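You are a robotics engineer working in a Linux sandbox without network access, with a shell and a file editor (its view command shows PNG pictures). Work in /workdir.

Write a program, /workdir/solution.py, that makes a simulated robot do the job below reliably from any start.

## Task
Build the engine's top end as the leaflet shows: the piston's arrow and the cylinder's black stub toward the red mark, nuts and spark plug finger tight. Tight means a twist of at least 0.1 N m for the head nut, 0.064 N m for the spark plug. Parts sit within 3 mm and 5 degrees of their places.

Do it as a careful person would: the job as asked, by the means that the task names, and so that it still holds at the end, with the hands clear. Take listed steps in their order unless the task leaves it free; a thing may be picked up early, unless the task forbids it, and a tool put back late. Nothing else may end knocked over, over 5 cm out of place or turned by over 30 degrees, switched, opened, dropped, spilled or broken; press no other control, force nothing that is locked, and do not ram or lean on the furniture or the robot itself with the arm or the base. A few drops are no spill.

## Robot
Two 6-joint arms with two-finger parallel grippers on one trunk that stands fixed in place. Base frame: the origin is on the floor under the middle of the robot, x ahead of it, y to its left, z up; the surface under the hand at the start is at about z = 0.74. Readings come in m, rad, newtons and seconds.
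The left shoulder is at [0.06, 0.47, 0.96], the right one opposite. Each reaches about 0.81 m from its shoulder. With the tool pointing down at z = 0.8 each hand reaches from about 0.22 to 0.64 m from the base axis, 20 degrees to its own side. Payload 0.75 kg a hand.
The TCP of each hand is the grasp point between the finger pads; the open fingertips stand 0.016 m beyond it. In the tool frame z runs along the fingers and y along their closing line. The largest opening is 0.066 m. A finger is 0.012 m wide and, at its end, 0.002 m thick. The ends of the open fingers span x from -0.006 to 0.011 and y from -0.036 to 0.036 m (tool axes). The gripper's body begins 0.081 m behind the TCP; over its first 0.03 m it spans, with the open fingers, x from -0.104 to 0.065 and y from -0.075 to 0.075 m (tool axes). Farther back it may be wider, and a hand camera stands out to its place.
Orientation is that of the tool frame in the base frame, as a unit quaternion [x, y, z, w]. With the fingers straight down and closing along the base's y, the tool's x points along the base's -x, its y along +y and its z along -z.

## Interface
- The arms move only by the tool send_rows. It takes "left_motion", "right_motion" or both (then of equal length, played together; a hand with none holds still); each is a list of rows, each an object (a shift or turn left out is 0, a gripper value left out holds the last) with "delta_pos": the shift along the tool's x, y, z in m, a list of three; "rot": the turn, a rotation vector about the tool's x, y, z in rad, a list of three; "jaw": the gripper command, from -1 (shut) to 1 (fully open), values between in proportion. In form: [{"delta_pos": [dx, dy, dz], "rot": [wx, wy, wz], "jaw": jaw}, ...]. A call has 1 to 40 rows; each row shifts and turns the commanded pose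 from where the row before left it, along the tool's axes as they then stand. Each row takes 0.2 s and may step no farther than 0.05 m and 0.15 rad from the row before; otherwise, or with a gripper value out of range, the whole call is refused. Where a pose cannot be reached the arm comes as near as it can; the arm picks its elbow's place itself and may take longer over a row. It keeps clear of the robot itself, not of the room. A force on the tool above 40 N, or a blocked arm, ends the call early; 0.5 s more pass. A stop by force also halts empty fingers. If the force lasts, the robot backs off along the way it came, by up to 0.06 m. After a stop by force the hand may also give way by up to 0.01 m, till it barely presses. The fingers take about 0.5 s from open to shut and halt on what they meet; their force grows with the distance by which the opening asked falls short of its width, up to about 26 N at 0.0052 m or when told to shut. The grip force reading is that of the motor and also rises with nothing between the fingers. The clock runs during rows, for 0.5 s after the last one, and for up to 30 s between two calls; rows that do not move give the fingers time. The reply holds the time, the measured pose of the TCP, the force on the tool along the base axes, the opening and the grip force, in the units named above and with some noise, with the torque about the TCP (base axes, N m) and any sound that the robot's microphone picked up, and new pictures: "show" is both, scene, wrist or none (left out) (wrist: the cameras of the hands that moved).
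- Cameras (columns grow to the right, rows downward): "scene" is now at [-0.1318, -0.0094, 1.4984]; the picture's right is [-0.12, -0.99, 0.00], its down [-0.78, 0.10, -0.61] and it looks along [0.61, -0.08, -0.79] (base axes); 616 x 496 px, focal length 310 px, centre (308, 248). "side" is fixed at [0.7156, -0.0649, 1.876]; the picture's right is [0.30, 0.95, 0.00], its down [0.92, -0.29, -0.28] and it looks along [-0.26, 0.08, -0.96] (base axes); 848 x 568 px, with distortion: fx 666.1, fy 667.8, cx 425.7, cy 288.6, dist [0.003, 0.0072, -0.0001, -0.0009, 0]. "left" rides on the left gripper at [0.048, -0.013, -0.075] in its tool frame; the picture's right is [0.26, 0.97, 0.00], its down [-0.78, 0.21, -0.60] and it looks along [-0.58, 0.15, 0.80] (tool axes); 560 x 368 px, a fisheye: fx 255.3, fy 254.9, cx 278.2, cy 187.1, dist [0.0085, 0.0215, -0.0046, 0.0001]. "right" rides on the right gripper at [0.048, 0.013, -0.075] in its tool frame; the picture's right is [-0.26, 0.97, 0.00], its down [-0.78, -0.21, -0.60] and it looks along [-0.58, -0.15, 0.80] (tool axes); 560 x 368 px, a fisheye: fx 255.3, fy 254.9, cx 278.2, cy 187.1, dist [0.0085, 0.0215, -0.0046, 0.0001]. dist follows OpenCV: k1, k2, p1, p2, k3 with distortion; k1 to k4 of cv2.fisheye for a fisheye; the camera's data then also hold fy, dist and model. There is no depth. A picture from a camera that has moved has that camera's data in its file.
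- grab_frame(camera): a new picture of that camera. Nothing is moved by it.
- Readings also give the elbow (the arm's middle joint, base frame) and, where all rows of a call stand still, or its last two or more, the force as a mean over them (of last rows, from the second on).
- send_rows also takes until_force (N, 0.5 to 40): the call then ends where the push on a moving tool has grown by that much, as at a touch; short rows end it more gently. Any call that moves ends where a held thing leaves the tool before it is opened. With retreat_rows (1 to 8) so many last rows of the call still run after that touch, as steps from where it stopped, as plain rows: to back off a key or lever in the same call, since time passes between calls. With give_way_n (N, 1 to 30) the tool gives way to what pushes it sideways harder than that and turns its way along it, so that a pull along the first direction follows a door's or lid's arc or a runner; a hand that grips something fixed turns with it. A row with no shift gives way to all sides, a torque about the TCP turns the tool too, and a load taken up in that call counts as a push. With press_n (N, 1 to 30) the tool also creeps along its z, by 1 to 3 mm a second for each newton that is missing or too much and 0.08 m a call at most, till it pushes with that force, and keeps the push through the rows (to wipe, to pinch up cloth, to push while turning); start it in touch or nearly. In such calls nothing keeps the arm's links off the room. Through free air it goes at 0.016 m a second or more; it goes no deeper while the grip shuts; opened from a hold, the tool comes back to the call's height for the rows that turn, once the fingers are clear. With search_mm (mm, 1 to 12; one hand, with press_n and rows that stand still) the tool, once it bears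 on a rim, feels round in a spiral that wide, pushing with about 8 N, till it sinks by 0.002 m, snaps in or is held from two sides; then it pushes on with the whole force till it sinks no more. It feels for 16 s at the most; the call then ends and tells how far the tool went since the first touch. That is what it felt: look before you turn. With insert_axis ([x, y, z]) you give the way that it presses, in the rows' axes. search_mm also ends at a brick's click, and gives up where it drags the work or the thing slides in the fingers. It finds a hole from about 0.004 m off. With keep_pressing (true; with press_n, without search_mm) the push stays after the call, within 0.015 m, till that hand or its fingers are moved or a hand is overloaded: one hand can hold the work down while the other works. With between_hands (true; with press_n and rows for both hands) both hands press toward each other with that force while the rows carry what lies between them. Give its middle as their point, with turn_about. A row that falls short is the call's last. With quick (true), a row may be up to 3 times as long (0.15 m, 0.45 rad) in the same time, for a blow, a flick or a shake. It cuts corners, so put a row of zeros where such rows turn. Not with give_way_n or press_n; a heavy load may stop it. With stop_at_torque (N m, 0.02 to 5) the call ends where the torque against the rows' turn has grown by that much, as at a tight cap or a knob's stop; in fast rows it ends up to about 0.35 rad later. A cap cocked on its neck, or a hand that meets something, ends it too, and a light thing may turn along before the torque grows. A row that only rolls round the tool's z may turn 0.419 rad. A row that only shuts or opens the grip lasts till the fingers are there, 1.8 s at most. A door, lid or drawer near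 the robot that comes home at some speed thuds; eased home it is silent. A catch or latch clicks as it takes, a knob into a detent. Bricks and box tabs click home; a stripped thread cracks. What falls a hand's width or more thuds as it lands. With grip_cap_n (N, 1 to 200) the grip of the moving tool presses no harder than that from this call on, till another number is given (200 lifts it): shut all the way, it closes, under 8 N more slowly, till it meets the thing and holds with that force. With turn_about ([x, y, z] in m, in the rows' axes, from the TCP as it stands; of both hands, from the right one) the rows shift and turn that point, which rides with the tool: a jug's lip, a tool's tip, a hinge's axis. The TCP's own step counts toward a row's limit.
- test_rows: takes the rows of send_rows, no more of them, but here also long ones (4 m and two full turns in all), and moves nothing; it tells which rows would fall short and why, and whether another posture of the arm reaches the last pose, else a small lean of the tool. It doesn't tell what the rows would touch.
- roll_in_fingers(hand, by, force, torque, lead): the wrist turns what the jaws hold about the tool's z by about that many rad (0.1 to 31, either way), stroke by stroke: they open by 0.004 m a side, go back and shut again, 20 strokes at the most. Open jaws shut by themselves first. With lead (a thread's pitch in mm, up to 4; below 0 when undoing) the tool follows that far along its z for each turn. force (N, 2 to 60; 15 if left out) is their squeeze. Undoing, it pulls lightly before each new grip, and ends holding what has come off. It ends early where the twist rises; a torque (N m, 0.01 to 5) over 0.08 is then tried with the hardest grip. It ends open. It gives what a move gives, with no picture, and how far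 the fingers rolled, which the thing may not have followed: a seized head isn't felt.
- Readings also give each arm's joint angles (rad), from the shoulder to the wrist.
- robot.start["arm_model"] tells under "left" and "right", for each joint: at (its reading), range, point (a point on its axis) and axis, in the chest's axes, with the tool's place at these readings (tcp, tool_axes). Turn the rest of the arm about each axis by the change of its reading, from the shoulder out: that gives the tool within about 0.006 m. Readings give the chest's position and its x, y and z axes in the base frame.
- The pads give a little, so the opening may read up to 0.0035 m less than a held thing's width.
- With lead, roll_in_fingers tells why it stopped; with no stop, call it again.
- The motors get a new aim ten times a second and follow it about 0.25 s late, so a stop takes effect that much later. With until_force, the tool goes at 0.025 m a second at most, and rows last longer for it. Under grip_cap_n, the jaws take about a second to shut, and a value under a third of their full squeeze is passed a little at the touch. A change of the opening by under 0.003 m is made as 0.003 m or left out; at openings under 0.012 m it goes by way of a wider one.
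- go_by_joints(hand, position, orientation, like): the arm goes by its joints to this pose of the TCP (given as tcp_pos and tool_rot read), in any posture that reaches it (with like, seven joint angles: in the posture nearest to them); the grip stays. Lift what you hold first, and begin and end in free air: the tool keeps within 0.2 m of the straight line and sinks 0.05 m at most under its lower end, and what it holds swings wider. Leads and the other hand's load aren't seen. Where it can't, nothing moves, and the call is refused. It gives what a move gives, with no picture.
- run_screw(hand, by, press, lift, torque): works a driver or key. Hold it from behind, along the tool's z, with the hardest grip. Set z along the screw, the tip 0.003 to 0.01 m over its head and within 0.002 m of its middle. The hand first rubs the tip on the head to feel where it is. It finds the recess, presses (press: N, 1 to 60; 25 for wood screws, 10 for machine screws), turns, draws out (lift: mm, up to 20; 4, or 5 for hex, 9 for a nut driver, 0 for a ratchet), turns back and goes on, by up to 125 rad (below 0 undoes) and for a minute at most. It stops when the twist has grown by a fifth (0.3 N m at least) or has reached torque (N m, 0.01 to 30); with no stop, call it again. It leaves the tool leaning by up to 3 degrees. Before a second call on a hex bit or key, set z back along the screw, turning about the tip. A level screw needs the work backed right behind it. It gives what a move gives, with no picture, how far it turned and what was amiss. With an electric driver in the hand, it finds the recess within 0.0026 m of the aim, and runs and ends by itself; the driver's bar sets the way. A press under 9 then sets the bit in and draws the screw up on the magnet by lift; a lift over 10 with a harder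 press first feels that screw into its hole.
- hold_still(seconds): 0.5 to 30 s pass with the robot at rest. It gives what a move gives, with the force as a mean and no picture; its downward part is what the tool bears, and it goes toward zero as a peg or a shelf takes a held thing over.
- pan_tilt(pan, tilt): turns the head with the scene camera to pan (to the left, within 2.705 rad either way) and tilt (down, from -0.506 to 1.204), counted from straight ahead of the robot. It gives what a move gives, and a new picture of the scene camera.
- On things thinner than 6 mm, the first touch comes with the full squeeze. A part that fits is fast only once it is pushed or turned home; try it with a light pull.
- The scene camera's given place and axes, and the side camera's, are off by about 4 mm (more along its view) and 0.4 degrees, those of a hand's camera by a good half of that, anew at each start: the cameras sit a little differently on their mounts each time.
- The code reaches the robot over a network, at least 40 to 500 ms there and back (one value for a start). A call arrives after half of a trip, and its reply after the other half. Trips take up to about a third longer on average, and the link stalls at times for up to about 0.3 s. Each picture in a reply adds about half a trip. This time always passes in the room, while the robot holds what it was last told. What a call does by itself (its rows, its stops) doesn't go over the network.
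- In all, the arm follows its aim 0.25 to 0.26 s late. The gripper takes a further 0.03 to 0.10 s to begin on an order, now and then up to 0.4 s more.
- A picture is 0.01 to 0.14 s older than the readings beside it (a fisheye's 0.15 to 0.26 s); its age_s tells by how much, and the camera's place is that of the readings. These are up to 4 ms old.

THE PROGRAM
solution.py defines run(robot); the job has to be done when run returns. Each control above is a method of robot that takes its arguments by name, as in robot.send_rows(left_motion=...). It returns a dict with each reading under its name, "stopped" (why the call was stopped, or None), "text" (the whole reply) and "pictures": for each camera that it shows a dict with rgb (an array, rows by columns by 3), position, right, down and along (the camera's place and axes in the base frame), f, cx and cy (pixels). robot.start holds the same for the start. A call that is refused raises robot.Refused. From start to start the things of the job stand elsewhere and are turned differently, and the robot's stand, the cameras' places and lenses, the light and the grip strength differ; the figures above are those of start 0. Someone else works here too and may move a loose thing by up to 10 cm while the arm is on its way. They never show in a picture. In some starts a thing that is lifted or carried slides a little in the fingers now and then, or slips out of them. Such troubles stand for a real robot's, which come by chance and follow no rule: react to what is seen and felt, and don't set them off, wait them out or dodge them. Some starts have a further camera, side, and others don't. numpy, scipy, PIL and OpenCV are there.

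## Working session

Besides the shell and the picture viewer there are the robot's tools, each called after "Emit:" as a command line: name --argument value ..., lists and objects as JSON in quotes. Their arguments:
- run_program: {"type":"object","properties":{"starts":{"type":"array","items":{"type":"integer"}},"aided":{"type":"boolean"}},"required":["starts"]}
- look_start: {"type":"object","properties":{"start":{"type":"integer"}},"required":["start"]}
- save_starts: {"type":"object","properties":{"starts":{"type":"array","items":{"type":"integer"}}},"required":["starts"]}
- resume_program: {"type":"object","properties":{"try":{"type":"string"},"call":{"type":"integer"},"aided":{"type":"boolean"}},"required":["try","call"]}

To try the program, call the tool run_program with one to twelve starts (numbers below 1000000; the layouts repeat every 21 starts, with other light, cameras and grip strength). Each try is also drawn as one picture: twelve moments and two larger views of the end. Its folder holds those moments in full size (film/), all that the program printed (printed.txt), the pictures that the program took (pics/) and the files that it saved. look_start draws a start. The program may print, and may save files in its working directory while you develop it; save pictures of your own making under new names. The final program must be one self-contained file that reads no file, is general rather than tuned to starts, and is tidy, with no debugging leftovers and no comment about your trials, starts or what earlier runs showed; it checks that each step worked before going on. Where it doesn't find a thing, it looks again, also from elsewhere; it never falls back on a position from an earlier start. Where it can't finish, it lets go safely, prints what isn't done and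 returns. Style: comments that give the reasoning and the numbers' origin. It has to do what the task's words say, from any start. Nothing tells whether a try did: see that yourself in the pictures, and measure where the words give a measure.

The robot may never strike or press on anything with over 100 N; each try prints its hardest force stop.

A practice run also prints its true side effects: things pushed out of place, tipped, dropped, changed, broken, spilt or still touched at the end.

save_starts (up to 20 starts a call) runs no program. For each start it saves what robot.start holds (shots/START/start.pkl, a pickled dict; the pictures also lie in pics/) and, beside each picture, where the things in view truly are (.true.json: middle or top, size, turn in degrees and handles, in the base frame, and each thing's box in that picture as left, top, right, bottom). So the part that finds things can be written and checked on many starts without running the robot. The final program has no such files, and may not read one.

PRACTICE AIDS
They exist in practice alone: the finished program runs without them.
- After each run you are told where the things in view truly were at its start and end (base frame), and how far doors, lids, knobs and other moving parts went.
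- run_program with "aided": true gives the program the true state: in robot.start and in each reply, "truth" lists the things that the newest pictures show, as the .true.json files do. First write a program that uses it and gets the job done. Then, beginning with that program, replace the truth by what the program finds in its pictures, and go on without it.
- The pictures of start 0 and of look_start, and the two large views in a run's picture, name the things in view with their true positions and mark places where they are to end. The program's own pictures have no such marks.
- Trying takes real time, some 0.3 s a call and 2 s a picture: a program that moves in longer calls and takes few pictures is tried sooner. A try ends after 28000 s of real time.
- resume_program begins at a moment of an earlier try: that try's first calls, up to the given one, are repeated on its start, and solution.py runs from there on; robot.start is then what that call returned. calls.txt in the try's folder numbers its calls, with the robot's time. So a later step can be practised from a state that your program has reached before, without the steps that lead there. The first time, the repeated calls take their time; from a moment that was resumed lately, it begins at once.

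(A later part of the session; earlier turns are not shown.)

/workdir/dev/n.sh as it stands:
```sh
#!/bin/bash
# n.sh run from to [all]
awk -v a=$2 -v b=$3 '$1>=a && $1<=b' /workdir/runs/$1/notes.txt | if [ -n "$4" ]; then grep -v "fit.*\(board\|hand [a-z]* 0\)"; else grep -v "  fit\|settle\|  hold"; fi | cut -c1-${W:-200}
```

```bash
cd /workdir; cat src/p_job.py
```

```text
# ----------------------------------------------------------------------------------------------
# Assembling.  Seats and targets are poses of a part in the engine's frame.
# ----------------------------------------------------------------------------------------------

PISTON_RADIUS = 17.7 * MM
# Where a part catches on a rim, it is tried so far to each side (mm) of where it seems to belong.
SEARCH = [(0, 0), (0, 0), (0, 0.9), (0, -0.9), (0.9, 0), (-0.9, 0)]
SEATED_DOUBT = doubt(np.array([1, 1, 3]), np.array([4, 4, 2]))


class Assembler(Handler):
    def goal_costs(self, arm, part, seats, way_in):
        """For each seat and grip: the cost of bringing a part there along the vector `way_in`, and
        of letting go of it.  Of a part that is held, only that grip counts."""
        held = arm.held is part
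        tools = self.engine.T @ seats[:, None] @ (inv(part.local)[None] if held else part.kind.grips)
        tools, back = tools.reshape(-1, 1, 4, 4), -self.engine.T[:3, :3] @ way_in
        widths = np.tile([arm.width] if held else part.kind.widths, len(seats))
        obstacles = self.obstacles(arm, [part], other_arm=False)
        # The gaps come out too small beside edges, so a grip that is already made gets some grace.
        needed = -2.5 * MM if held else 0.5 * MM
        costs = posture_costs(arm, shifted(tools, np.outer([1, 0.6, 0.3, 0], back)), widths, obstacles,
                              needed=needed, weight=part.kind.weight)
        costs += 0.5 * posture_costs(arm, tools @ APPROACH, widths + RELEASE, obstacles, needed=needed - 2 * MM)
        return costs.reshape(len(seats), -1)

    def bring(self, arm, part, seats, way_in, sights, then=()):
        """Fetches a part and holds it before the best of its seats, which it returns.  The other
        hand's camera is set to watch the points `sights` of the engine."""
        if arm.held is not part:
            self.fetch(part, arm, self.goal_costs(arm, part, seats, way_in).min(0) + part.kind.costs)
        self.check_hold(arm, self.shoot(arm))
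        costs = self.goal_costs(arm, part, seats, way_in)[:, 0]
        note('bring', part.kind.name, costs.min())  #D
        if np.isinf(costs.min()):
            self.put_away(arm)
            raise Trouble("the %s can't reach its place as it is held" % part.kind.name)
        seat = seats[costs.argmin()]
        goal = joints_for(arm.side, self.holding_at(arm, shifted(seat, -way_in)))
        if self.gaps(arm, goal[None])[0] < 0.015:
            self.park(self.other(arm))
        self.travel(arm, goal)
        tool = self.holding_at(arm, seat)
        way = [shifted(tool, -share * self.engine.T[:3, :3] @ way_in) for share in (0.6, 0)]
        self.watch(arm, sights, way + [tool @ APPROACH[-1]] + [self.holding_at(arm, seat @ T) for T in then])
        self.check_hold(arm, self.look_at_work(arm))
        arm.way_out = self.holding_at(arm, shifted(seat, -way_in))
        return seat

    def watch(self, arm, sights, poses):
        """Sets the other hand to look at these points of the engine, out of the way of the poses
        that the working hand is to go through."""
        helper = self.other(arm)
        busy = [body for q in joints_for(arm.side, np.array(poses)) for body in arm.body(q)]
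        self.open_hand(helper)
        cost, q = self.vantage(helper, carry(self.engine.T, sights), 0.15, 25 * DEG, avoid=busy)
        if np.isinf(cost):
            return self.park(helper)        # the working hand's own camera will do
        self.travel(helper, q)

    def look_at_work(self, arm):
        views = self.shoot(arm, self.other(arm))
        for view in views:
            self.track(view, self.engine, 0.38)
        self.track(views[1], arm, 0.55)
        return views

    def examine(self, arm, part):
        """Measures a part on the engine, from other places if need be; tells whether it is seen."""
        if any([self.track(view, part).good for view in self.look_at_work(arm)]):
            return True
        self.park(self.other(arm))
        self.open_hand(arm)
        rays = []
        for slope in (35, 55):
            view = self.look_from(arm, carry(part.T, part.kind.skin), 0.115 + part.shape.radius, slope, rays)
            if view:
                rays.append(view.camera.T[:3, 2])
                self.track(view, self.engine, 0.38)
                if self.track(view, part).good:
                    return True
        return False

    def confirm(self, arm, part, seat, shift, angle):
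        """Makes sure that a part that was let go is within this shift and angle of its seat."""
        if not self.examine(arm, part):
            part.set(part.T, LYING_DOUBT)
            part.trust = 0
            raise Trouble("the %s isn't to be seen on the engine" % part.kind.name)
        off = apart(part, self.engine.T @ seat, part.kind.turns)
        note('placed', mmdeg(change_between(seat, part.local)), truth_off(self, part))  #D
        if off[0] > shift or off[1] > angle:
            raise Trouble('the %s is %.1f mm and %.0f degrees off its seat'
                          % (part.kind.name, off[0] / MM, off[1] / DEG))

    def holding_at(self, arm, target):
        """The tool's pose that puts the held part at a target."""
        return self.engine.T @ target @ inv(arm.held.local)

    def short_of(self, part, target):
        """The shift that would still take a part to a target."""
        return target[:3, 3] - (inv(self.engine.T) @ part.T)[:3, 3]

    def align(self, arm, target, toward, point=np.zeros(3)):
        """Holds the part at a target in free air, once the pictures agree that it is there."""
        part = arm.held
        for _ in range(4):
            self.settle(arm, self.holding_at(arm, target), self.engine.T[:3, :3] @ toward,
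                        point=carry(part.local, point), tries=4)
            self.check_hold(arm, self.look_at_work(arm))
            miss = carry(target, point) - carry(inv(self.engine.T) @ part.T, point)
            note('align', mmdeg(change_between(self.engine.T @ target, part.T)), truth_off(self, part))  #D
            if norm(miss - 0.6 * toward * (miss @ toward)) < 0.8 * MM:
                return

    def enter(self, arm, entry, toward, depth, point=np.zeros(3)):
        """Takes the held part past the pose `entry`, where it meets its guides, and `depth` in."""
        part, side = arm.held, np.cross(Y if toward[2] else Z, toward)
        for a, b in SEARCH:
            target = shifted(entry, (a * side + b * np.cross(toward, side)) * MM)
            self.align(arm, shifted(target, -0.004 * toward), toward, point)
            self.slide(arm, self.holding_at(arm, shifted(target, depth * toward)))
            short = self.short_of(part, shifted(target, depth * toward)) @ toward
            if short < 0.45 * depth:
                # The readings alone can't tell entering from sliding in the fingers.
                self.check_hold(arm, self.look_at_work(arm))
                short = self.short_of(part, shifted(target, depth * toward)) @ toward
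            note('enter', part.kind.name, (a, b), 'short', short / MM, mmdeg(change_between(self.engine.T @ entry, part.T)), truth_off(self, part))  #D
            if short < 0.45 * depth:
                return
            self.slide(arm, shifted(arm.T, self.engine.T[:3, :3] @ toward * -0.008))
        raise Trouble("the %s doesn't go in" % part.kind.name)

    def advance(self, arm, target, toward):
        """Takes the held part on along its guides; if it sticks it is pressed harder, and then
        tried a little to each side."""
        part, ahead, side = arm.held, self.engine.T[:3, :3] @ toward, np.cross(Y if toward[2] else Z, toward)
        for force, (a, b) in zip((0, 0, 3, 6, 4, 4, 4, 4), SEARCH[:2] + SEARCH):
            aside = (a * side + b * np.cross(toward, side)) * MM
            while True:
                before = self.short_of(part, target) @ toward
                step = min(before, 0.02)
                self.slide(arm, self.holding_at(arm, shifted(target, aside + (step - before) * toward)), force * ahead)
                short = self.short_of(part, target) @ toward
                note('advance F', force, a, b, mmdeg(change_between(self.engine.T @ target, part.T)))  #D
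                if short < 1.2 * MM or before - short < 0.4 * step:
                    break
            if short < 1.2 * MM or force:
                self.check_hold(arm, self.look_at_work(arm))
                if self.short_of(part, target) @ toward < 2.3 * MM:
                    return
            if force > 3:
                self.slide(arm, shifted(arm.T, -0.004 * ahead))
        raise Trouble('the %s sticks on its way in' % part.kind.name)

    def stack(self, part, seat_mm, entry_mm, drop_mm):
        """Puts a part on from above: it meets its guides at the height `entry_mm`, and is let go
        `drop_mm` over its seat."""
        arm, rise = self.right, (STUD_TOP + 12 - seat_mm - drop_mm) * MM
        sights = np.array([(*stud, z) for stud in STUDS for z in (entry_mm - 10, entry_mm)]) * MM
        low = self.bring(arm, part, pose((seat_mm + drop_mm) * MM * Z) @ part.kind.turns, -rise * Z, sights)
        seat = shifted(low, -drop_mm * MM * Z)
        self.settle(arm, arm.way_out, -Z, 2 * MM, tries=3)
        self.enter(arm, shifted(seat, (entry_mm - seat_mm) * MM * Z), -Z, 0.008)
        self.advance(arm, low, -Z)
        note('sunk', mmdeg(change_between(self.engine.T @ seat, part.T)), truth_off(self, part))  #D
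        self.let_go(arm, seat, SEATED_DOUBT, self.engine)
        # A gasket may hang on the studs; the next part takes it down.
        self.confirm(arm, part, seat, *((0.012, 15 * DEG) if part.kind in GASKETS else (2.8 * MM, 4.5 * DEG)))

    def fit_pin(self, pin, piston):
        """From the robot's side: as far as the fingers can follow it, then on with their tips."""
        arm = self.left
        toward = Y * np.sign(self.engine.T[0, 1])
        home = pose(EYE * MM * Z, rz(np.pi / 2))
        if pin.parent is not self.engine:
            sights = np.array([(x, -20 * toward[1], EYE + z) for x in (-5, 5) for z in (-5, 5)]) * MM
            low = self.bring(arm, pin, shifted(home, -0.0175 * toward) @ PIN.turns, 0.032 * toward, sights)
            for view in self.look_at_work(arm):
                self.track(view, piston)
            hole = carry(piston.local, PIN_HOLE * MM * Z - PISTON_RADIUS * toward)
            note('hole', hole / MM, mmdeg(change_between(pose((0, 0, (EYE - PIN_HOLE) * MM)), piston.local)))  #D
            self.enter(arm, pose(hole - 0.016 * toward, low[:3, :3]), toward, 0.007, 0.016 * toward @ low[:3, :3])
            self.advance(arm, low, toward)
            note('pin in', mmdeg(change_between(self.engine.T @ low, pin.T)), truth_off(self, pin), truth_off(self, piston))  #D
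            self.let_go(arm, low, doubt(1.5, 2), self.engine)
            self.confirm(arm, pin, low, 0.008, 12 * DEG)
        self.push_pin(arm, pin, toward)
        pin.set(home, doubt(1, 1), self.engine)
        piston.loosen(doubt(0.7, 1))
        self.examine(arm, piston)
        note('pushed', truth_off(self, pin), truth_off(self, piston))  #D

    def push_pin(self, arm, pin, toward):
        """Pushes with a corner of the shut fingers, which follows the pin into the piston's hole."""
        ahead = self.engine.T[:3, :3] @ toward
        end = pin.T[:3, 3] - 0.016 * ahead
        last = carry(self.engine.T, EYE * MM * Z - 0.016 * toward)
        R = np.array([swing(X, ahead) @ rx(roll * DEG) @ ry(-pitch * DEG) @ rz(flip) @ DOWN
                      for roll in range(-90, 91, 15) for pitch in (40, 50, 60) for flip in (0, np.pi)])
        corners = np.insert(FINGER[:2], 1, 0, axis=1) * MM
        corner = corners[np.argmax(corners @ (ahead @ R).T, axis=0)]
        tools = pose(-np.einsum('nij,nj->ni', R, corner), R)
        poses = np.stack([shifted(tools, p) for p in (end - 0.025 * ahead, end, last - 0.005 * ahead)], 1)
        costs = posture_costs(arm, poses, 0.0, self.obstacles(arm, [pin]))
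        k = np.argmin(costs + 0.5 * np.linalg.norm(joints_for(arm.side, poses[:, 0]) - arm.true_q, axis=1))
        if np.isinf(costs[k]):
            self.park(self.other(arm))
            raise Trouble("the fingers can't get at the pin")
        self.jaw(arm, 0)
        self.travel(arm, joints_for(arm.side, poses[k, 0]))
        arm.way_out = poses[k, 0]
        for back in (0.015, 0.005):
            self.settle(arm, shifted(tools[k], end - back * ahead), ahead, point=corner[k])
            for view in self.look_at_work(arm):
                self.track(view, pin)
            end = pin.T[:3, 3] - 0.016 * ahead
        for force in (0, 3, 6, 10):
            self.slide(arm, shifted(tools[k], last), force * ahead)
            short = (last - carry(arm.T, corner[k])) @ ahead
            note('push', force, (last - carry(arm.T, corner[k])) / MM)  #D
            if short < 0.8 * MM:
                break
        self.back_off(arm)
        # The pin is 3.4 mm shorter than the piston is wide, and has to end within it.
        if short > 1.5 * MM:
            pin.set(shifted(pose(EYE * MM * Z, rz(np.pi / 2)), -short * toward), doubt(2, 1), self.engine)
            raise Trouble("the pin doesn't go home")


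# ----------------------------------------------------------------------------------------------
# Threads.  So far from its shoulder the hand can't stand upright, so it leans and swings round
# the thread's axis, stroke by stroke.
# ----------------------------------------------------------------------------------------------

HEADINGS = -np.arange(0, 360, 10) * DEG     # clockwise, as the threads run
PITCH = 1.25 * MM
SWING_ROOM = 0.009      # the fingers stand so much wider than the flats while they swing back
# When the part is tight, its corners force the fingers apart; against their full squeeze that
# takes about 0.3 N m, well over what is asked and no more than fingers can do.
CAM = 0.7 * MM


def arc(first, last, step=7.5 * DEG):
    return np.linspace(first, last, max(round(abs(first - last) / step), 1) + 1)[1:]


class Screwer(Assembler):
    def stroke_costs(self, arm, part, places, grips, widths):
        """For strokes of a sixth and of a third of a turn, each first heading and each grip: the
        cost of turning a part at these places."""
        tools = np.stack([self.engine.T @ T @ pose(R=rz(HEADINGS))[:, None] @ grips for T in places], 2)
        costs = posture_costs(arm, tools.reshape(-1, len(places), 4, 4), np.tile(widths + SWING_ROOM, len(HEADINGS)),
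                              self.obstacles(arm, [part], other_arm=False), needed=-1 * MM)
        costs = costs.reshape(len(HEADINGS), -1)
        q = joints_for(arm.side, tools[:, :, 0])
        costs[np.abs(np.roll(q, -1, 0) - q).max(2) > 0.6] = np.inf
        return np.array([np.max([np.roll(costs, -k, 0) for k in range(steps + 1)], axis=0) + extra
                         for steps, extra in ((6, 1.5), (12, 0.0))])

    def swing_rows(self, arm, tools, pace):
        return arm.rows_along(joints_for(arm.side, np.array(tools)), pace)

    def start_thread(self, arm, part, top):
        """Sets a part on its thread and gives it a first turn; a light pull shows if it has taken."""
        kind = part.kind
        if arm.held is not part:
            self.fetch(part, arm, self.stroke_costs(arm, part, [top], kind.grips, kind.widths).min((0, 1)) + kind.costs)
        self.check_hold(arm, self.shoot(arm))
        costs = self.stroke_costs(arm, part, [top], inv(part.local)[None], np.array([arm.width]))
        if np.isinf(costs.min()):
            self.put_away(arm)
            raise Trouble("the %s can't be turned as it is held" % kind.name)
        long, k, _ = np.unravel_index(costs.argmin(), costs.shape)
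        note('first stroke', costs.min(), long, HEADINGS[k] / DEG)  #D
        entry, turns = top @ pose(R=rz(HEADINGS[k])), pose(R=rz(arc(0, -60 * DEG * (1 + long))))
        sights = top[:3, 3] + np.outer([-0.003, 0.003, 0.012], Z) + 0.012 * Y
        self.bring(arm, part, entry[None], -0.025 * Z, sights, turns[3::4])
        for a, b in SEARCH:
            target = shifted(entry, np.array([a, b, 0]) * MM)
            self.align(arm, shifted(target, 0.004 * Z), -Z)
            low = shifted(target, -0.005 * Z)
            self.slide(arm, self.holding_at(arm, low))
            note('set on', mmdeg(change_between(self.engine.T @ entry, part.T)))  #D
            self.send({arm: self.swing_rows(arm, self.holding_at(arm, low @ turns), 0.6) + [{}]})
            note('turned', mmdeg(change_between(self.engine.T @ entry, part.T)), arm.opening)  #D
            self.slide(arm, self.holding_at(arm, shifted(entry, 0.005 * Z) @ turns[-1]))
            self.check_hold(arm, self.look_at_work(arm))
            note('pulled', mmdeg(change_between(self.engine.T @ entry, part.T)), truth_off(self, part), arm.opening)  #D
            seen = inv(self.engine.T) @ part.T
            if seen[2, 3] < top[2, 3] + 1 * MM and norm((seen - top)[:2, 3]) < 2.5 * MM:
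                return self.let_go(arm, pose(np.r_[top[:2, 3], seen[2, 3]], rz(heading(seen[:3, 0]))),
                                   doubt(np.array([0.4, 0.4, 1]), np.array([0.5, 0.5, 3])), self.engine)
            self.slide(arm, shifted(arm.T, 0.004 * Z))
            self.send({arm: self.swing_rows(arm, self.holding_at(arm, shifted(entry, 0.009 * Z) @ turns[::-1]), 0.6)})
        self.back_off(arm)
        self.put_away(arm)
        raise Trouble("the %s's thread doesn't take" % kind.name)

    def run_down(self, arm, part, seat, height):
        """Turns a part down its thread by its flats, at this height on it, until it is tight;
        returns the twist that the wrist felt."""
        kind, width = part.kind, part.kind.widths[0]
        options = np.array([g[0] for g in grips([(0, 0, height)], [0], PITCHES, 2, 0)])
        costs = self.stroke_costs(arm, part, [pose(part.local[:3, 3]), seat], options, np.full(len(options), width))
        if np.isinf(costs.min()):
            raise Trouble('no room to turn the %s' % kind.name)
        long, k, g = np.unravel_index(costs.argmin(), costs.shape)
        note('strokes', costs.min(), long, HEADINGS[k] / DEG, grip_name(options[g]))  #D
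        first, last = HEADINGS[k], HEADINGS[k] - (1 + long) * 60 * DEG

        def tool(angle, down=0.0):
            return self.engine.T @ pose(np.r_[seat[:2, 3], part.local[2, 3] - down], rz(angle)) @ options[g]

        def flats_at():
            return first + 12 * DEG - (first + 12 * DEG - heading(part.local[:3, 0])) % (60 * DEG)

        start, poses = flats_at(), np.array([tool(a) for a in np.linspace(first, last, 5)])
        self.jaw(arm, width + SWING_ROOM)
        if self.gaps(arm, joints_for(arm.side, poses @ APPROACH[-1])).min() < 0.015:
            self.park(self.other(arm))
        self.travel(arm, joints_for(arm.side, tool(start) @ APPROACH[-1]))
        self.watch(arm, part.local[:3, 3] + np.outer([0, 0.006, 0.012], Z) + 0.012 * Y, poses)
        arm.way_out = arm.T
        self.settle(arm, tool(start) @ APPROACH[1], tool(start)[:3, 2], 1 * MM)
        for view in self.look_at_work(arm):
            self.track(view, part)
        self.settle(arm, tool(start), tool(start)[:3, 2], 1 * MM, tries=3)
        free, cammed = [], 0
        for stroke in range(60):
            # Near the seat the opening is read every 15 degrees, before a corner can get through.
            left = part.local[2, 3] - seat[2, 3]
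            rows, at, twists, least, forced = [{'jaw': -1.0}], start, [], np.inf, False
            log = []  #D
            for stop in arc(start, last, 15 * DEG) if left < 1.8 * MM or cammed else [last]:
                rows += self.swing_rows(arm, [tool(a, 0.5 * MM) for a in arc(at, stop)], 1.0)
                ended = self.send({arm: rows}, grip_cap_n=200)
                rows, at, least = [], stop, min(least, arm.opening)
                twists.append(arm.torque @ arm.T[:3, 2] / arm.T[2, 2])
                log.append('%.1f/%.2f' % (arm.opening / MM, twists[-1]))  #D
                astray = norm(change_between(tool(at), arm.T)[:2]) > 4 * MM
                forced = not ended or astray or arm.opening > min(least, width - PAD_GIVE + 0.3 * MM) + CAM
                if forced:
                    break
            note('stroke', stroke, ' '.join(log), 'end', mmdeg(change_between(tool(at), arm.T)), 'left %.1f' % (left / MM), 'FORCED' * int(forced), truth_off(self, part)[:34])  #D
            twist = max(twists) - np.median(free or [0])
            free += twists * (not forced)
            down = 0 if forced else (start - at) / (2 * np.pi) * PITCH
            part.local = pose(np.r_[seat[:2, 3], max(part.local[2, 3] - down, seat[2, 3] - 0.5 * MM)], rz(at))
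            part.loosen(doubt(np.array([0.02, 0.02, 0.2 + forced]), np.array([0.1, 0.1, 2 + 10 * forced])))
            ajar = [{'jaw': jaw_value(width + SWING_ROOM)}]
            if forced:
                self.relax(arm)
                self.send({arm: ajar})
                arm.way_out = tool(at) @ APPROACH[-1]
                self.back_off(arm)
                for view in self.look_at_work(arm):
                    self.track(view, part)
                cammed += 1
                note('forced', twist, cammed, mmdeg(change_between(seat, part.local)), truth_off(self, part))  #D
                if part.local[2, 3] < seat[2, 3] + 2 * MM and (twist > 0.17 or cammed > 2):
                    return twist
                if cammed > 4:
                    raise Trouble('the %s binds on its thread' % kind.name)
                start = flats_at()
                self.travel(arm, joints_for(arm.side, tool(start) @ APPROACH[-1]))
                arm.way_out = arm.T
                self.settle(arm, tool(start), tool(start)[:3, 2], 1 * MM, tries=3)
                continue
            start, back = first, [tool(a) for a in arc(last, first)]
            self.send({arm: ajar + self.swing_rows(arm, back[:-1], 1.0) + self.swing_rows(arm, back[-1:], 0.4) + [{}]})
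            arm.aim = arm.aim - 0.5 * (arm.meant - arm.true_q)
            if stroke % 4 == 0:
                for view in self.look_at_work(arm):
                    self.track(view, part)
            if norm(change_between(tool(first), arm.T)[:3]) > 2 * MM:
                self.slide(arm, tool(first))
        raise Trouble('the %s never gets tight' % kind.name)

    def screw(self, part, at, top_mm, seat_mm, height_mm):
        if part.parent is not self.engine:
            self.start_thread(self.right, part, pose(np.r_[at, top_mm] * MM))
        twist = self.run_down(self.right, part, pose(np.r_[at, seat_mm] * MM), height_mm)
        print('%s tightened with about %.2f N m' % (part.kind.name, twist))


# ----------------------------------------------------------------------------------------------
# The job, in the leaflet's order.
# ----------------------------------------------------------------------------------------------

ATTEMPTS = 6
HEAD_SEAT = DECK + 2 * SHEET + 54


class Job(Screwer):
    def get_ready(self):
        self.survey()
        for arm in self.arms:
            self.calibrate(arm)
        self.search(self.parts, 16)

    def fit_nut(self, stud):
        """Goes on with the nut that is in hand or on this stud, or else takes the handiest."""
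        def cost(nut):
            if nut.parent is self.engine:
                return -2 if norm(nut.local[:2, 3] / MM - stud) < 5 else np.inf
            if nut.parent is not None:
                return -1
            return abs(norm(nut.middle - SHOULDER['right']) - 0.45) + 0.2 * (nut.T[2, 2] < 0.8) + (not nut.trust)
        nut = min((part for part in self.parts if part.kind is NUT), key=cost)
        self.screw(nut, stud, STUD_TOP, HEAD_SEAT + HEAD_TOP, 13)

    def steps(self):
        """The gaskets and the piston drop their last few mm, for the fingers can't follow them to
        the deck; the others are pressed home.  The nuts are tightened crosswise."""
        part = self.part
        return [
            ('finding the parts', self.get_ready),
            ('the base gasket', lambda: self.stack(part(BASE_GASKET), DECK, STUD_TOP, 8)),
            ('the piston', lambda: self.stack(part(PISTON), EYE - PIN_HOLE, EYE + 8.6, 4.5)),
            ('the wrist pin', lambda: self.fit_pin(part(PIN), part(PISTON))),
            ('the cylinder', lambda: self.stack(part(CYLINDER), DECK + SHEET, STUD_TOP, -1)),
            ('the head gasket', lambda: self.stack(part(HEAD_GASKET), HEAD_SEAT - SHEET, STUD_TOP, 8)),
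            ('the head', lambda: self.stack(part(HEAD), HEAD_SEAT, STUD_TOP, -1)),
            *(('head nut %d' % (n + 1), lambda k=k: self.fit_nut(STUDS[k])) for n, k in enumerate((0, 3, 1, 2))),
            ('the spark plug', lambda: self.screw(part(PLUG), (0, 0), HEAD_SEAT + BOSS,
                                                  HEAD_SEAT + BOSS - PLUG_THREAD, 23))]

    def attempt(self, step, attempts=ATTEMPTS):
        """Tries a step until it works; each new try begins clear of the work."""
        for _ in range(attempts):
            try:
                for arm in self.arms:
                    self.back_off(arm)
                step()
                return True
            except (Trouble, self.robot.Refused) as trouble:
                print('trouble:', trouble)
                note('TROUBLE', trouble)  #D
        return False

    def clear_off(self, arm):
        if arm.held is not None:
            self.put_away(arm)
        if arm.held is not None:
            self.put_away(arm, anywhere=True)
        self.park(arm)

    def run(self):
        steps = self.steps()
        while steps and self.attempt(steps[0][1]):
            print('done:', steps.pop(0)[0])
        for arm in self.arms:
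            self.attempt(lambda: self.clear_off(arm), 3)
        if steps:
            print('not done:', ', '.join(name for name, _ in steps))


def run(robot):
    Job(robot).run()
```

```bash
cd /workdir; ls runs | tail -30 | tr '\n' ' '; echo; grep -h -B3 SLID runs/016_*/notes.txt | grep -v settle | cut -c1-150 | head -90; grep -c hold runs/016_*/notes.txt
```

```text
013_start6 013_start8 014_start0 014_start1 014_start13 014_start2 014_start3 014_start5 014_start6 014_start8 015_start0 015_start1 015_start10 015_start12 015_start14 015_start16 015_start17 015_start2 015_start20 015_start5 015_start6 015_start9 016_start0 016_start1 016_start10 016_start12 016_start17 016_start2 016_start20 016_start5 
 747 2020   fit 747_left hand right 0.68 n74 s0.8  [0.1 -0.2 -0.2 -0.0 0.0 -0.0]
 747 2020   fit 747_right nut 0.57 n82 s1.2  [0.9 -0.3 -3.4 -1.1 -3.2 -1.9]
 747 2020   fit 747_left nut 0.56 n31 s0.2  [-0.0 -0.1 0.1 -0.1 -0.1 -0.1]
 747 2020   hold [0.436 0.565] SLID [0.8 -0.3 -3.3 -1.2 -3.3 -2.0]
--
1057 2911   fit 1057_left hand right 0.55 n85 s1.1  [-0.1 0.6 -0.1 -0.1 -0.0 -0.1]
1057 2911   fit 1057_right plug 0.64 n84 s4.7  [5.0 -2.8 -0.9 -0.4 -1.5 13.3]
1057 2911   fit 1057_left plug 0.45 n87 s0.9  [-0.2 0.0 -0.0 0.4 0.1 0.2]
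1057 2911   hold [0.329 0.495] SLID [4.9 -2.7 -0.9 -0.0 -1.3 13.4]
--
 159  489   fit 159_right hand left 0.68 n65 s1.4  [-0.2 -0.0 0.5 -0.0 -0.0 0.0]
 159  489   fit 159_left pin 0.51 n56 s3.4  [-0.2 2.2 -3.6 -2.3 -5.7 1.4]
 159  489   fit 159_right pin 0.37 n37 s2.1  [-0.2 0.2 1.9 -0.0 -0.4 0.1]
 159  489   hold [0.46  0.583] SLID [-0.5 2.3 -1.9 -2.3 -6.1 1.6]
--
 204  620   fit 204_right hand left 0.56 n77 s0.7  [0.1 -0.1 0.1 -0.0 -0.0 -0.0]
 204  620   fit 204_left pin 0.49 n56 s0.9  [0.6 -0.6 -1.6 0.0 0.3 -1.0]
 204  620   fit 204_right pin 0.70 n38 s4.0  [0.1 0.3 3.9 0.2 7.6 -0.8]
 204  620   hold [0.444 0.591] SLID [0.6 -0.2 2.1 0.3 7.8 -1.9]
--
 248  610 TEXT stopped in row 5 (left hand): the force on the tool passed its limit at 40 N (the readings are from after the stop); the commanded pose
 249  617 TEXT stops so far: 9, the hardest at 40 N
 250  618   fit 250_left cylinder 0.61 n402 s1.7  [1.0 -13.1 0.5 -15.0 -0.5 0.9]
 250  618   hold [0.164 0.628] SLID [1.0 -13.1 0.5 -15.0 -0.5 0.9]
--
 389 1009   fit 389_left hand right 0.76 n119 s1.1  [-0.0 -0.2 -0.5 -0.1 -0.0 0.0]
 389 1009   fit 389_right head gasket 0.83 n385 s1.3  [-0.7 -0.0 -3.8 2.5 -1.4 -0.6]
 389 1009   fit 389_left head gasket 0.56 n125 s3.2  [0.2 0.0 -0.9 0.3 0.2 0.0]
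 389 1009   hold [0.519 0.692] SLID [-0.6 -0.0 -4.1 2.7 -1.2 -0.6]
--
 966 2866   fit 966_left hand right 0.63 n82 s0.8  [-0.3 -0.3 -0.1 0.0 -0.0 -0.1]
 966 2866   fit 966_right plug 0.52 n133 s3.7  [-4.6 2.8 -0.1 -0.5 -1.2 -9.3]
 966 2866   fit 966_left plug 0.52 n85 s1.7  [-0.0 -0.4 -0.4 0.1 0.6 -1.3]
 966 2866   hold [0.248 0.492] SLID [-4.5 2.6 -0.4 -0.5 -0.6 -10.5]
runs/016_start0/notes.txt:76
runs/016_start1/notes.txt:34
runs/016_start10/notes.txt:57
runs/016_start12/notes.txt:59
runs/016_start17/notes.txt:20
runs/016_start2/notes.txt:21
runs/016_start20/notes.txt:9
runs/016_start5/notes.txt:72
```

```bash
cd /workdir; dev/n.sh 016_start0 1040 1075 | cut -c1-170; echo; dev/n.sh 016_start5 950 975 | cut -c1-170;  echo; dev/n.sh 016_start0 735 752 | cut -c1-170
```

```text
1040 2864 TEXT stops so far: 2, the hardest at 40 N
1040 2864 grip plug right at[ 3. -1. 34.] az-30 p80 width 0.0101 off [-0.1 -0.4 0.4 -0.6 -0.1 0.2] [0.0 -0.6 1.0 -0.5 -0.1 0.2] TRUE [ 290. -180.    8.] yaw -17.0/40 tilt
1041 2865 TEXT stops so far: 2, the hardest at 40 N
1042 2867 TEXT stops so far: 2, the hardest at 40 N
1043 2868 first stroke 2.475 0 -120
1044 2869 bring plug 1.635
1045 2878 TEXT stops so far: 2, the hardest at 40 N
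1046 2880 TEXT stops so far: 2, the hardest at 40 N
1047 2883 TEXT stops so far: 2, the hardest at 40 N
1049 2889 TEXT stops so far: 2, the hardest at 40 N
1050 2893 TEXT stops so far: 2, the hardest at 40 N
1051 2897 TEXT stops so far: 2, the hardest at 40 N
1052 2901 TEXT stops so far: 2, the hardest at 40 N
1053 2902 align [0.2 -0.2 -1.1 -0.0 -0.4 -0.6] TRUE [  1.  -7. 203.] yaw -61.0/149 tilt 0/1 est-true [7.4 0.7 0.9]
1054 2904 TEXT stops so far: 2, the hardest at 40 N
1054 2904 set on [0.3 -0.3 -4.4 0.5 0.0 -0.2]
1055 2909 TEXT stops so far: 2, the hardest at 40 N
1055 2909 turned [0.0 4.1 -4.2 0.2 0.4 -60.1] 0.0101
1056 2911 TEXT stops so far: 2, the hardest at 40 N
1057 2911 pulled [0.4 0.2 -4.5 0.9 0.0 -45.8] TRUE [  1.  -7. 195.] yaw -103.0/104 tilt 0/1 est-true [7.1 0.9 1.5] 0.01
1058 2914 TEXT stops so far: 2, the hardest at 40 N
1059 2915 TEXT stops so far: 2, the hardest at 40 N
1060 2918 TEXT stops so far: 2, the hardest at 40 N
1060 2918 strokes 0.4808 1 -160 at[ 1.  0. 21.] az0 p40
1061 2919 TEXT stops so far: 2, the hardest at 40 N
1062 2922 TEXT stops so far: 2, the hardest at 40 N
1063 2928 TEXT stops so far: 2, the hardest at 40 N
1064 2932 TEXT stops so far: 2, the hardest at 40 N
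1065 2934 TEXT stops so far: 2, the hardest at 40 N
1066 2938 TEXT stops so far: 2, the hardest at 40 N
1068 2942 TEXT stops so far: 2, the hardest at 40 N
1069 2944 TEXT stops so far: 2, the hardest at 40 N
1070 2950 TEXT stops so far: 2, the hardest at 40 N
1070 2950 stroke 0 15.0/-0.12 end [0.9 0.3 -0.1 -0.3 -0.7 -0.7] left 5.5  TRUE [  1.  -7. 195.] yaw 141.0/10
1071 2956 TEXT stops so far: 2, the hardest at 40 N
1073 2964 TEXT stops so far: 2, the hardest at 40 N
1073 2964 stroke 1 15.0/-0.08 end [2.8 0.3 -0.1 -0.2 -0.2 -0.4] left 5.0  TRUE [  1.  -7. 195.] yaw 21.0/-10
1074 2971 TEXT stops so far: 2, the hardest at 40 N
1075 2977 TEXT stops so far: 2, the hardest at 40 N
1075 2977 stroke 2 15.0/-0.12 end [2.4 0.2 0.5 -0.6 -0.0 -0.5] left 4.6  TRUE [  1.  -7. 194.] yaw -100.0/-

 950 2824 TEXT stops so far: 7, the hardest at 40 N
 951 2825 TEXT stops so far: 7, the hardest at 40 N
 951 2825 grip plug right at[ 3. -1. 34.] az150 p-80 width 0.0101 off [0.0 0.0 1.8 0.3 0.0 0.3] [0.1 0.2 2.6 0.3 0.0 0.3] TRUE [386. 125.   6.] yaw 65.0/144 tilt 91/90 es
 952 2827 TEXT stops so far: 7, the hardest at 40 N
 953 2829 TEXT stops so far: 7, the hardest at 40 N
 954 2830 first stroke 2.407 0 -120
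 955 2832 bring plug 1.532
 956 2838 TEXT stops so far: 7, the hardest at 40 N
 957 2841 TEXT stops so far: 7, the hardest at 40 N
 959 2846 TEXT stops so far: 7, the hardest at 40 N
 960 2850 TEXT stops so far: 7, the hardest at 40 N
 961 2854 TEXT stops so far: 7, the hardest at 40 N
 962 2855 align [0.2 0.2 -1.7 0.5 0.2 0.2] TRUE [  3.  -3. 201.] yaw -60.0/151 tilt 1/1 est-true [3.  3.1 2.5]
 963 2858 TEXT stops so far: 7, the hardest at 40 N
 963 2858 set on [0.0 0.3 -4.8 0.4 -0.0 0.3]
 964 2863 TEXT stops so far: 7, the hardest at 40 N
 964 2863 turned [-0.3 -5.8 -4.7 -0.1 -0.4 -59.7] 0.0099
 965 2865 TEXT stops so far: 7, the hardest at 40 N
 966 2866 pulled [0.5 -0.3 -4.4 -0.2 -0.7 -70.2] TRUE [  3.  -3. 194.] yaw -134.0/80 tilt 0/1 est-true [3.  2.9 2.8] 0.0099
 967 2868 TEXT stops so far: 7, the hardest at 40 N
 968 2870 TEXT stops so far: 7, the hardest at 40 N
 969 2872 TEXT stops so far: 7, the hardest at 40 N
 969 2872 strokes 0.5167 1 -160 at[ 1.  0. 21.] az0 p40
 970 2873 TEXT stops so far: 7, the hardest at 40 N
 971 2876 TEXT stops so far: 7, the hardest at 40 N
 972 2883 TEXT stops so far: 7, the hardest at 40 N
 973 2888 TEXT stops so far: 7, the hardest at 40 N
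 974 2890 TEXT stops so far: 7, the hardest at 40 N
 975 2893 TEXT stops so far: 7, the hardest at 40 N

 735 1988 TEXT stops so far: 2, the hardest at 40 N
 736 1990 TEXT stops so far: 2, the hardest at 40 N
 737 1994 TEXT stops so far: 2, the hardest at 40 N
 739 1997 TEXT stops so far: 2, the hardest at 40 N
 740 2001 TEXT stops so far: 2, the hardest at 40 N
 741 2004 TEXT stops so far: 2, the hardest at 40 N
 742 2008 TEXT stops so far: 2, the hardest at 40 N
 743 2008 align [-0.7 1.1 -1.3 -0.4 1.6 0.0] TRUE [ 26. -28. 183.] yaw -180.0/30 tilt 1/2 est-true [6.6 0.6 0.3]
 744 2012 TEXT stops so far: 2, the hardest at 40 N
 745 2016 TEXT stops so far: 2, the hardest at 40 N
 746 2019 TEXT stops so far: 2, the hardest at 40 N
 747 2020 align [-0.2 -0.4 -1.2 -1.3 -0.6 -1.7] TRUE [ 27. -27. 183.] yaw -180.0/28 tilt 2/1 est-true [6.5 0.5 0.4]
 748 2023 TEXT stops so far: 2, the hardest at 40 N
 748 2023 set on [0.1 -0.0 -1.0 -0.2 -0.4 0.0]
 749 2027 TEXT stops so far: 2, the hardest at 40 N
 749 2027 turned [-1.1 0.3 -2.2 -0.0 0.2 -60.2] 0.0121
 750 2030 TEXT stops so far: 2, the hardest at 40 N
 751 2030 pulled [-1.4 0.4 -1.8 -0.6 0.7 -59.9] TRUE [ 27. -27. 179.] yaw 121.0/-30 tilt 0/1 est-true [ 5.4  0.5 -0.2] 0.0121
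 752 2032 TEXT stops so far: 2, the hardest at 40 N
```

```bash
cd /workdir; grep -H "slipped" runs/*/notes.txt | cut -c1-120; for r in runs/01[3-6]_*; do echo -n "$(basename $r):$(grep -c ' grip ' $r/notes.txt) "; done; echo; grep -h "SLID" runs/01[3-5]_*/notes.txt | cut -c1-100; cat runs/016_start20/printed.txt | head -20; ls runs/016_start20
```

```text
runs/016_start0/notes.txt: 112  269 TROUBLE the piston has slipped out
runs/016_start0/notes.txt: 424 1058 TROUBLE the head has slipped out
runs/016_start10/notes.txt: 820 2253 TROUBLE the nut has slipped out
runs/016_start20/notes.txt: 149  338 TROUBLE the piston has slipped out
013_start1:4 013_start13:4 013_start3:3 013_start5:8 013_start6:3 013_start8:2 014_start0:6 014_start1:9 014_start13:0 014_start2:5 014_start3:5 014_start5:10 014_start6:3 014_start8:5 015_start0:0 015_start1:0 015_start10:0 015_start12:0 015_start14:0 015_start16:0 015_start17:0 015_start2:0 015_start20:0 015_start5:0 015_start6:0 015_start9:0 016_start0:17 016_start1:4 016_start10:16 016_start12:15 016_start17:6 016_start2:5 016_start20:4 016_start5:15 
trouble: the piston has slipped out
trouble: the piston isn't to be found
trouble: the piston isn't to be found
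trouble: the piston isn't to be found
GAVE UP the piston
 275  729 END cpu 110.5
calls.txt
dev.pkl
film
film.png
notes.txt
pics
printed.txt
snap_s1_47.b64
snap_s2_104.b64
solution.py
```

```bash
cd /workdir; for r in runs/016_*; do echo $r; grep -A14 "pin in" $r/notes.txt | grep -E "fit .* pin |placed|TROUBLE" | cut -c1-110; done; cat dev/n.sh; cat dev/plan.py | head -40; cat dev/plancheck.py; ls dev
```

```text
runs/016_start0
 220  521   fit 220_left pin 0.45 n37 s0.5  [0.3 -0.5 -0.2 0.0 0.3 -0.6]
 220  521   fit 220_right pin 0.00 n11 s0.0 BAD [0.0 0.0 0.0 0.0 0.0 0.0]
 220  521 placed [0.3 -0.5 -0.2 0.0 0.3 -0.6] TRUE [  1. -24. 125.] yaw -90.0/180 tilt 90/15 est-true [ 6.5  1
 226  534   fit 226_left pin 0.00 n4 s0.0 BAD [0.0 0.0 0.0 0.0 0.0 0.0]
 226  534   fit 226_right pin 0.00 n10 s0.0 BAD [0.0 0.0 0.0 0.0 0.0 0.0]
runs/016_start1
 255  773   fit 255_left pin 0.28 n37 s1.0 BAD [-0.1 -1.2 -0.3 0.0 -1.1 0.3]
 255  773   fit 255_right pin 0.00 n9 s0.0 BAD [0.0 0.0 0.0 0.0 0.0 0.0]
 259  788   fit 259_left pin 0.38 n26 s0.4 BAD [0.1 0.1 -0.6 0.0 -0.1 -0.2]
 261  793   fit 261_left pin 0.36 n34 s1.6 BAD [-1.2 -1.1 -1.4 0.0 0.1 1.7]
 261  793 TROUBLE the pin isn't to be seen on the engine
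runs/016_start10
 220  565   fit 220_left pin 0.47 n23 s0.7  [0.2 0.7 -0.2 -0.0 -0.6 0.7]
 220  565   fit 220_right pin 0.58 n35 s1.2  [0.3 -0.1 -1.0 -0.0 -1.2 0.1]
 220  565 placed [0.4 0.5 -1.2 -0.1 -1.8 0.7] TRUE [  0. -18. 125.] yaw 90.0/2 tilt 90/75 est-true [ 1.  -0.9 
 227  588   fit 227_left pin 0.00 n0 s0.0 BAD [0.0 0.0 0.0 0.0 0.0 0.0]
 227  588   fit 227_right pin 0.57 n36 s0.6  [0.0 -0.0 -0.0 -0.0 -0.7 -0.2]
runs/016_start12
 286  815   fit 286_left pin 0.49 n35 s1.5  [-0.3 -1.9 0.3 -0.0 1.3 -0.6]
 286  815   fit 286_right pin 0.52 n34 s0.8  [0.5 0.3 0.4 0.1 0.0 -0.9]
 286  815 placed [0.3 -1.6 0.6 0.1 1.3 -1.5] TRUE [  1. -24. 124.] yaw -107.0/-179 tilt 94/75 est-true [6.1 1.
 295  844   fit 295_left pin 0.00 n0 s0.0 BAD [0.0 0.0 0.0 0.0 0.0 0.0]
 295  844   fit 295_right pin 0.50 n34 s0.7  [0.0 0.1 0.1 0.2 -0.0 -0.7]
runs/016_start17
 209  524   fit 209_left pin 0.37 n36 s1.2 BAD [-0.0 1.3 0.3 0.0 0.5 -1.6]
 209  524   fit 209_right pin 0.44 n30 s1.6  [0.8 1.6 -1.0 0.0 -0.8 -1.5]
 209  524 placed [0.8 1.6 -1.0 0.0 -0.8 -1.5] TRUE [ -3. -17. 125.] yaw -96.0/-1 tilt 92/30 est-true [ 0.8 -1.
 213  533   fit 213_left pin 0.00 n0 s0.0 BAD [0.0 0.0 0.0 0.0 0.0 0.0]
 213  533   fit 213_right pin 0.41 n32 s1.2  [0.3 0.3 0.2 0.0 -0.9 -0.8]
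runs/016_start2
 239  663   fit 239_left pin 0.43 n36 s2.6  [-0.5 3.1 -0.5 -0.1 0.4 -3.2]
 239  663   fit 239_right pin 0.39 n28 s1.2 BAD [0.6 0.2 -0.6 0.1 0.5 -0.6]
 239  663 placed [-0.5 3.0 -0.5 -0.1 0.4 -3.2] TRUE [  0. -19. 123.] yaw -103.0/-3 tilt 96/30 est-true [ 1.3  
 244  675   fit 244_left pin 0.00 n0 s0.0 BAD [0.0 0.0 0.0 0.0 0.0 0.0]
 244  675   fit 244_right pin 0.46 n28 s1.1  [0.8 0.2 -0.5 0.1 -0.2 -0.6]
runs/016_start20
runs/016_start5
 208  535   fit 208_left pin 0.51 n34 s1.3  [-0.7 0.7 -1.6 0.0 -0.4 -0.6]
 208  535   fit 208_right pin 0.00 n9 s0.0 BAD [0.0 0.0 0.0 0.0 0.0 0.0]
 208  535 placed [-0.6 0.6 -1.5 0.0 -0.4 -0.6] TRUE [  2. -22. 124.] yaw -92.0/-0 tilt 95/15 est-true [3.7 2.4
 213  546   fit 213_left pin 0.00 n0 s0.0 BAD [0.0 0.0 0.0 0.0 0.0 0.0]
 213  546   fit 213_right pin 0.00 n10 s0.0 BAD [0.0 0.0 0.0 0.0 0.0 0.0]
#!/bin/bash
# n.sh run from to [all]
awk -v a=$2 -v b=$3 '$1>=a && $1<=b' /workdir/runs/$1/notes.txt | if [ -n "$4" ]; then grep -v "fit.*\(board\|hand [a-z]* 0\)"; else grep -v "  fit\|settle\|  hold"; fi | cut -c1-${W:-200}
import sys,pickle,glob,time
exec(''.join(open(f).read() for f in sorted(glob.glob('/workdir/src/[a-y]_*.py'))+['/workdir/dev/harness.py']))
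import json,os
def truth_of(n):
    truth=[]
    for m in (n%21,n%21+21):
        for f in glob.glob('/workdir/shots/%d/pics/*.true.json'%m): t=json.load(open(f)); truth+=t if isinstance(t,list) else t['things']
    return truth
class Rb: pass
def bare(n):
    r=Rb(); r.start=pickle.load(open('/workdir/shots/%d/start.pkl'%n,'rb')); return Job(r)
def put_at(t,T,cov=doubt(1,1)): t.set(T,cov); t.trust=2
def from_truth(job,truth):
    kinds={NAMES[k.name]:k for k in PARTS}
    for t in truth:
        c=np.array(t['centre']); yaw=t['yaw']*DEG; k=kinds.get(t['name'])
        if 'board' in t['name']: put_at(job.boards['piston' not in t['name']],pose((c[0],c[1],TABLE),rz(yaw)))
        if 'leaflet' in t['name']: put_at(job.leaflet,pose((*c[:2],TABLE),rz(yaw+np.pi/2))@pose((-0.0965,0,0)))
        free=[p for p in job.parts if p.kind is k and not p.trust]
        if not free or any(x.kind is k and norm(x.middle-c)<0.012 for x in job.loose): continue
        if k is PIN: T=pose(c,rz(yaw+np.pi/2))
        elif t['tilt']>60: T=pose(c,rz(yaw)@ry(np.pi/2))@pose(-k.shape.middle)
        else: T=pose(c,rz(yaw+(k is NUT)*np.pi/6))@pose(-k.shape.middle*[0,0,1])
        put_at(free[0],T)
def homed(job):
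    for a in job.arms: a.error[:]=0; a.q=job.home(a); a._pose=None; a.halt()
    return job
def fake(n):
    job=bare(n); E=json.load(open('/workdir/dev/engines.json'))[str(n%21)]
    put_at(job.engine,pose((*E,TABLE),rz(-np.pi/2)))
    job.room.append((WALL,pose((0.5,-0.65,0)))); job.bounds=np.array([(E[0]-0.215,-0.63),(0.78,0.5)])
    from_truth(job,truth_of(n))
    return homed(job)
def real(n):
    if not os.path.exists('/workdir/dev/lay%d.pkl'%n): return fake(n)
    job=bare(n); L=pickle.load(open('/workdir/dev/lay%d.pkl'%n,'rb'))
    for t,T in zip(job.fixtures,L['fix']): put_at(t,T)
    for p,(T,_) in zip(job.parts,L['parts']):
        if p.kind is NUT and T[2,2]>0.95: T=pose(T[:3,3],rz(heading(T[:3,0])))
        put_at(p,T)
exec(open('/workdir/dev/plan.py').read())
def mount(job,p,T): p.set(T,doubt(1,1),job.engine); p.trust=2
for n in map(int,sys.argv[1:]):
    job=real(n); R,L=job.right,job.left; out=[]; t0=time.time()
    def chk(p,arm,g):
        if not p.trust: out.append('%s:unseen'%p.kind.name); return
        g=g+p.kind.costs; pl=job.plan(p,arm,g,g.min()+3); fb=np.isinf(pl.cost)
        if fb: pl=job.plan(p,arm,g,g.min()+3,-2*MM); out.append('FB')
        out.append('%s:%.1f/%.1f%s'%(p.kind.name[:6].replace(' ',''),g.min(),pl.cost,'' if pl.arm is None else ('-relay'+pl.arm.side[0] if pl.place is not None else '-over' if pl.arm is not arm else '')))
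    def stack(k,seat,drop):
        p=job.part(k); rise=(STUD_TOP+12-seat-drop)*MM
        chk(p,R,job.goal_costs(R,p,pose((seat+drop)*MM*Z)@k.turns,-rise*Z).min(0)); mount(job,p,pose(seat*MM*Z))
    stack(BASE_GASKET,DECK,8); stack(PISTON,EYE-PIN_HOLE,4.5)
    p=job.part(PIN); home=pose(EYE*MM*Z,rz(np.pi/2)); chk(p,L,job.goal_costs(L,p,shifted(home,-0.0175*Y)@PIN.turns,0.032*Y).min(0)); mount(job,p,home)
    stack(CYLINDER,DECK+SHEET,-1); stack(HEAD_GASKET,HEAD_SEAT-SHEET,8); stack(HEAD,HEAD_SEAT,-1)
    nuts=sorted([p for p in job.parts if p.kind is NUT],key=lambda nut:abs(norm(nut.middle - SHOULDER['right']) - 0.45) + 0.2 * (nut.T[2, 2] < 0.8) + (not nut.trust))
    for p,at,top,seat,h in [(q,STUDS[k],STUD_TOP,HEAD_SEAT+HEAD_TOP,13) for q,k in zip(nuts,(0,3,1,2))]+[(job.part(PLUG),(0,0),HEAD_SEAT+BOSS,HEAD_SEAT+BOSS-PLUG_THREAD,23)]:
        T=pose(np.r_[at,top]*MM); S=pose(np.r_[at,seat]*MM); chk(p,R,job.stroke_costs(R,p,[T],p.kind.grips,p.kind.widths).min((0,1)))
        o=np.array([g[0] for g in grips([(0,0,h)],[0],PITCHES,2,0)]); c=job.stroke_costs(R,p,[T,S],o,np.full(len(o),p.kind.widths[0])); i=np.unravel_index(c.argmin(),c.shape); out[-1]+='(%.1f L%d p%d)'%(c.min(),i[0],PITCHES[i[2]]); mount(job,p,S)
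    print(n,'%.0fs'%(time.time()-t0),' '.join(out),flush=True)
base.py
build.sh
cam.py
campose.pkl
close.py
closeups.py
col.py
det.py
det2.py
detsum.py
drift.py
edge.py
eng.pkl
engines.json
fing0.py
fing1.py
fing2.py
fing3.py
fit_eng.py
fit_parts.py
fithead.py
fitmodel.py
fitnut.py
fitplug.py
fr.py
fr2.py
gl.py
glsum.py
harness.py
kin.py
kinerr.py
lay0.pkl
lay1.pkl
lay10.pkl
lay12.pkl
lay14.pkl
lay16.pkl
lay17.pkl
lay2.pkl
lay20.pkl
lay5.pkl
lay6.pkl
lay9.pkl
m_resp.py
main.py
mklay.py
mont.py
n.sh
ov.py
plan.py
plancheck.py
rect.py
sends.py
src_014
src_old
stops.py
stub.py
summ.py
surv.py
t1.py
t2.py
tau.py
tau2.py
tau3.py
top.py
v.py
why.py
xlib.py
```

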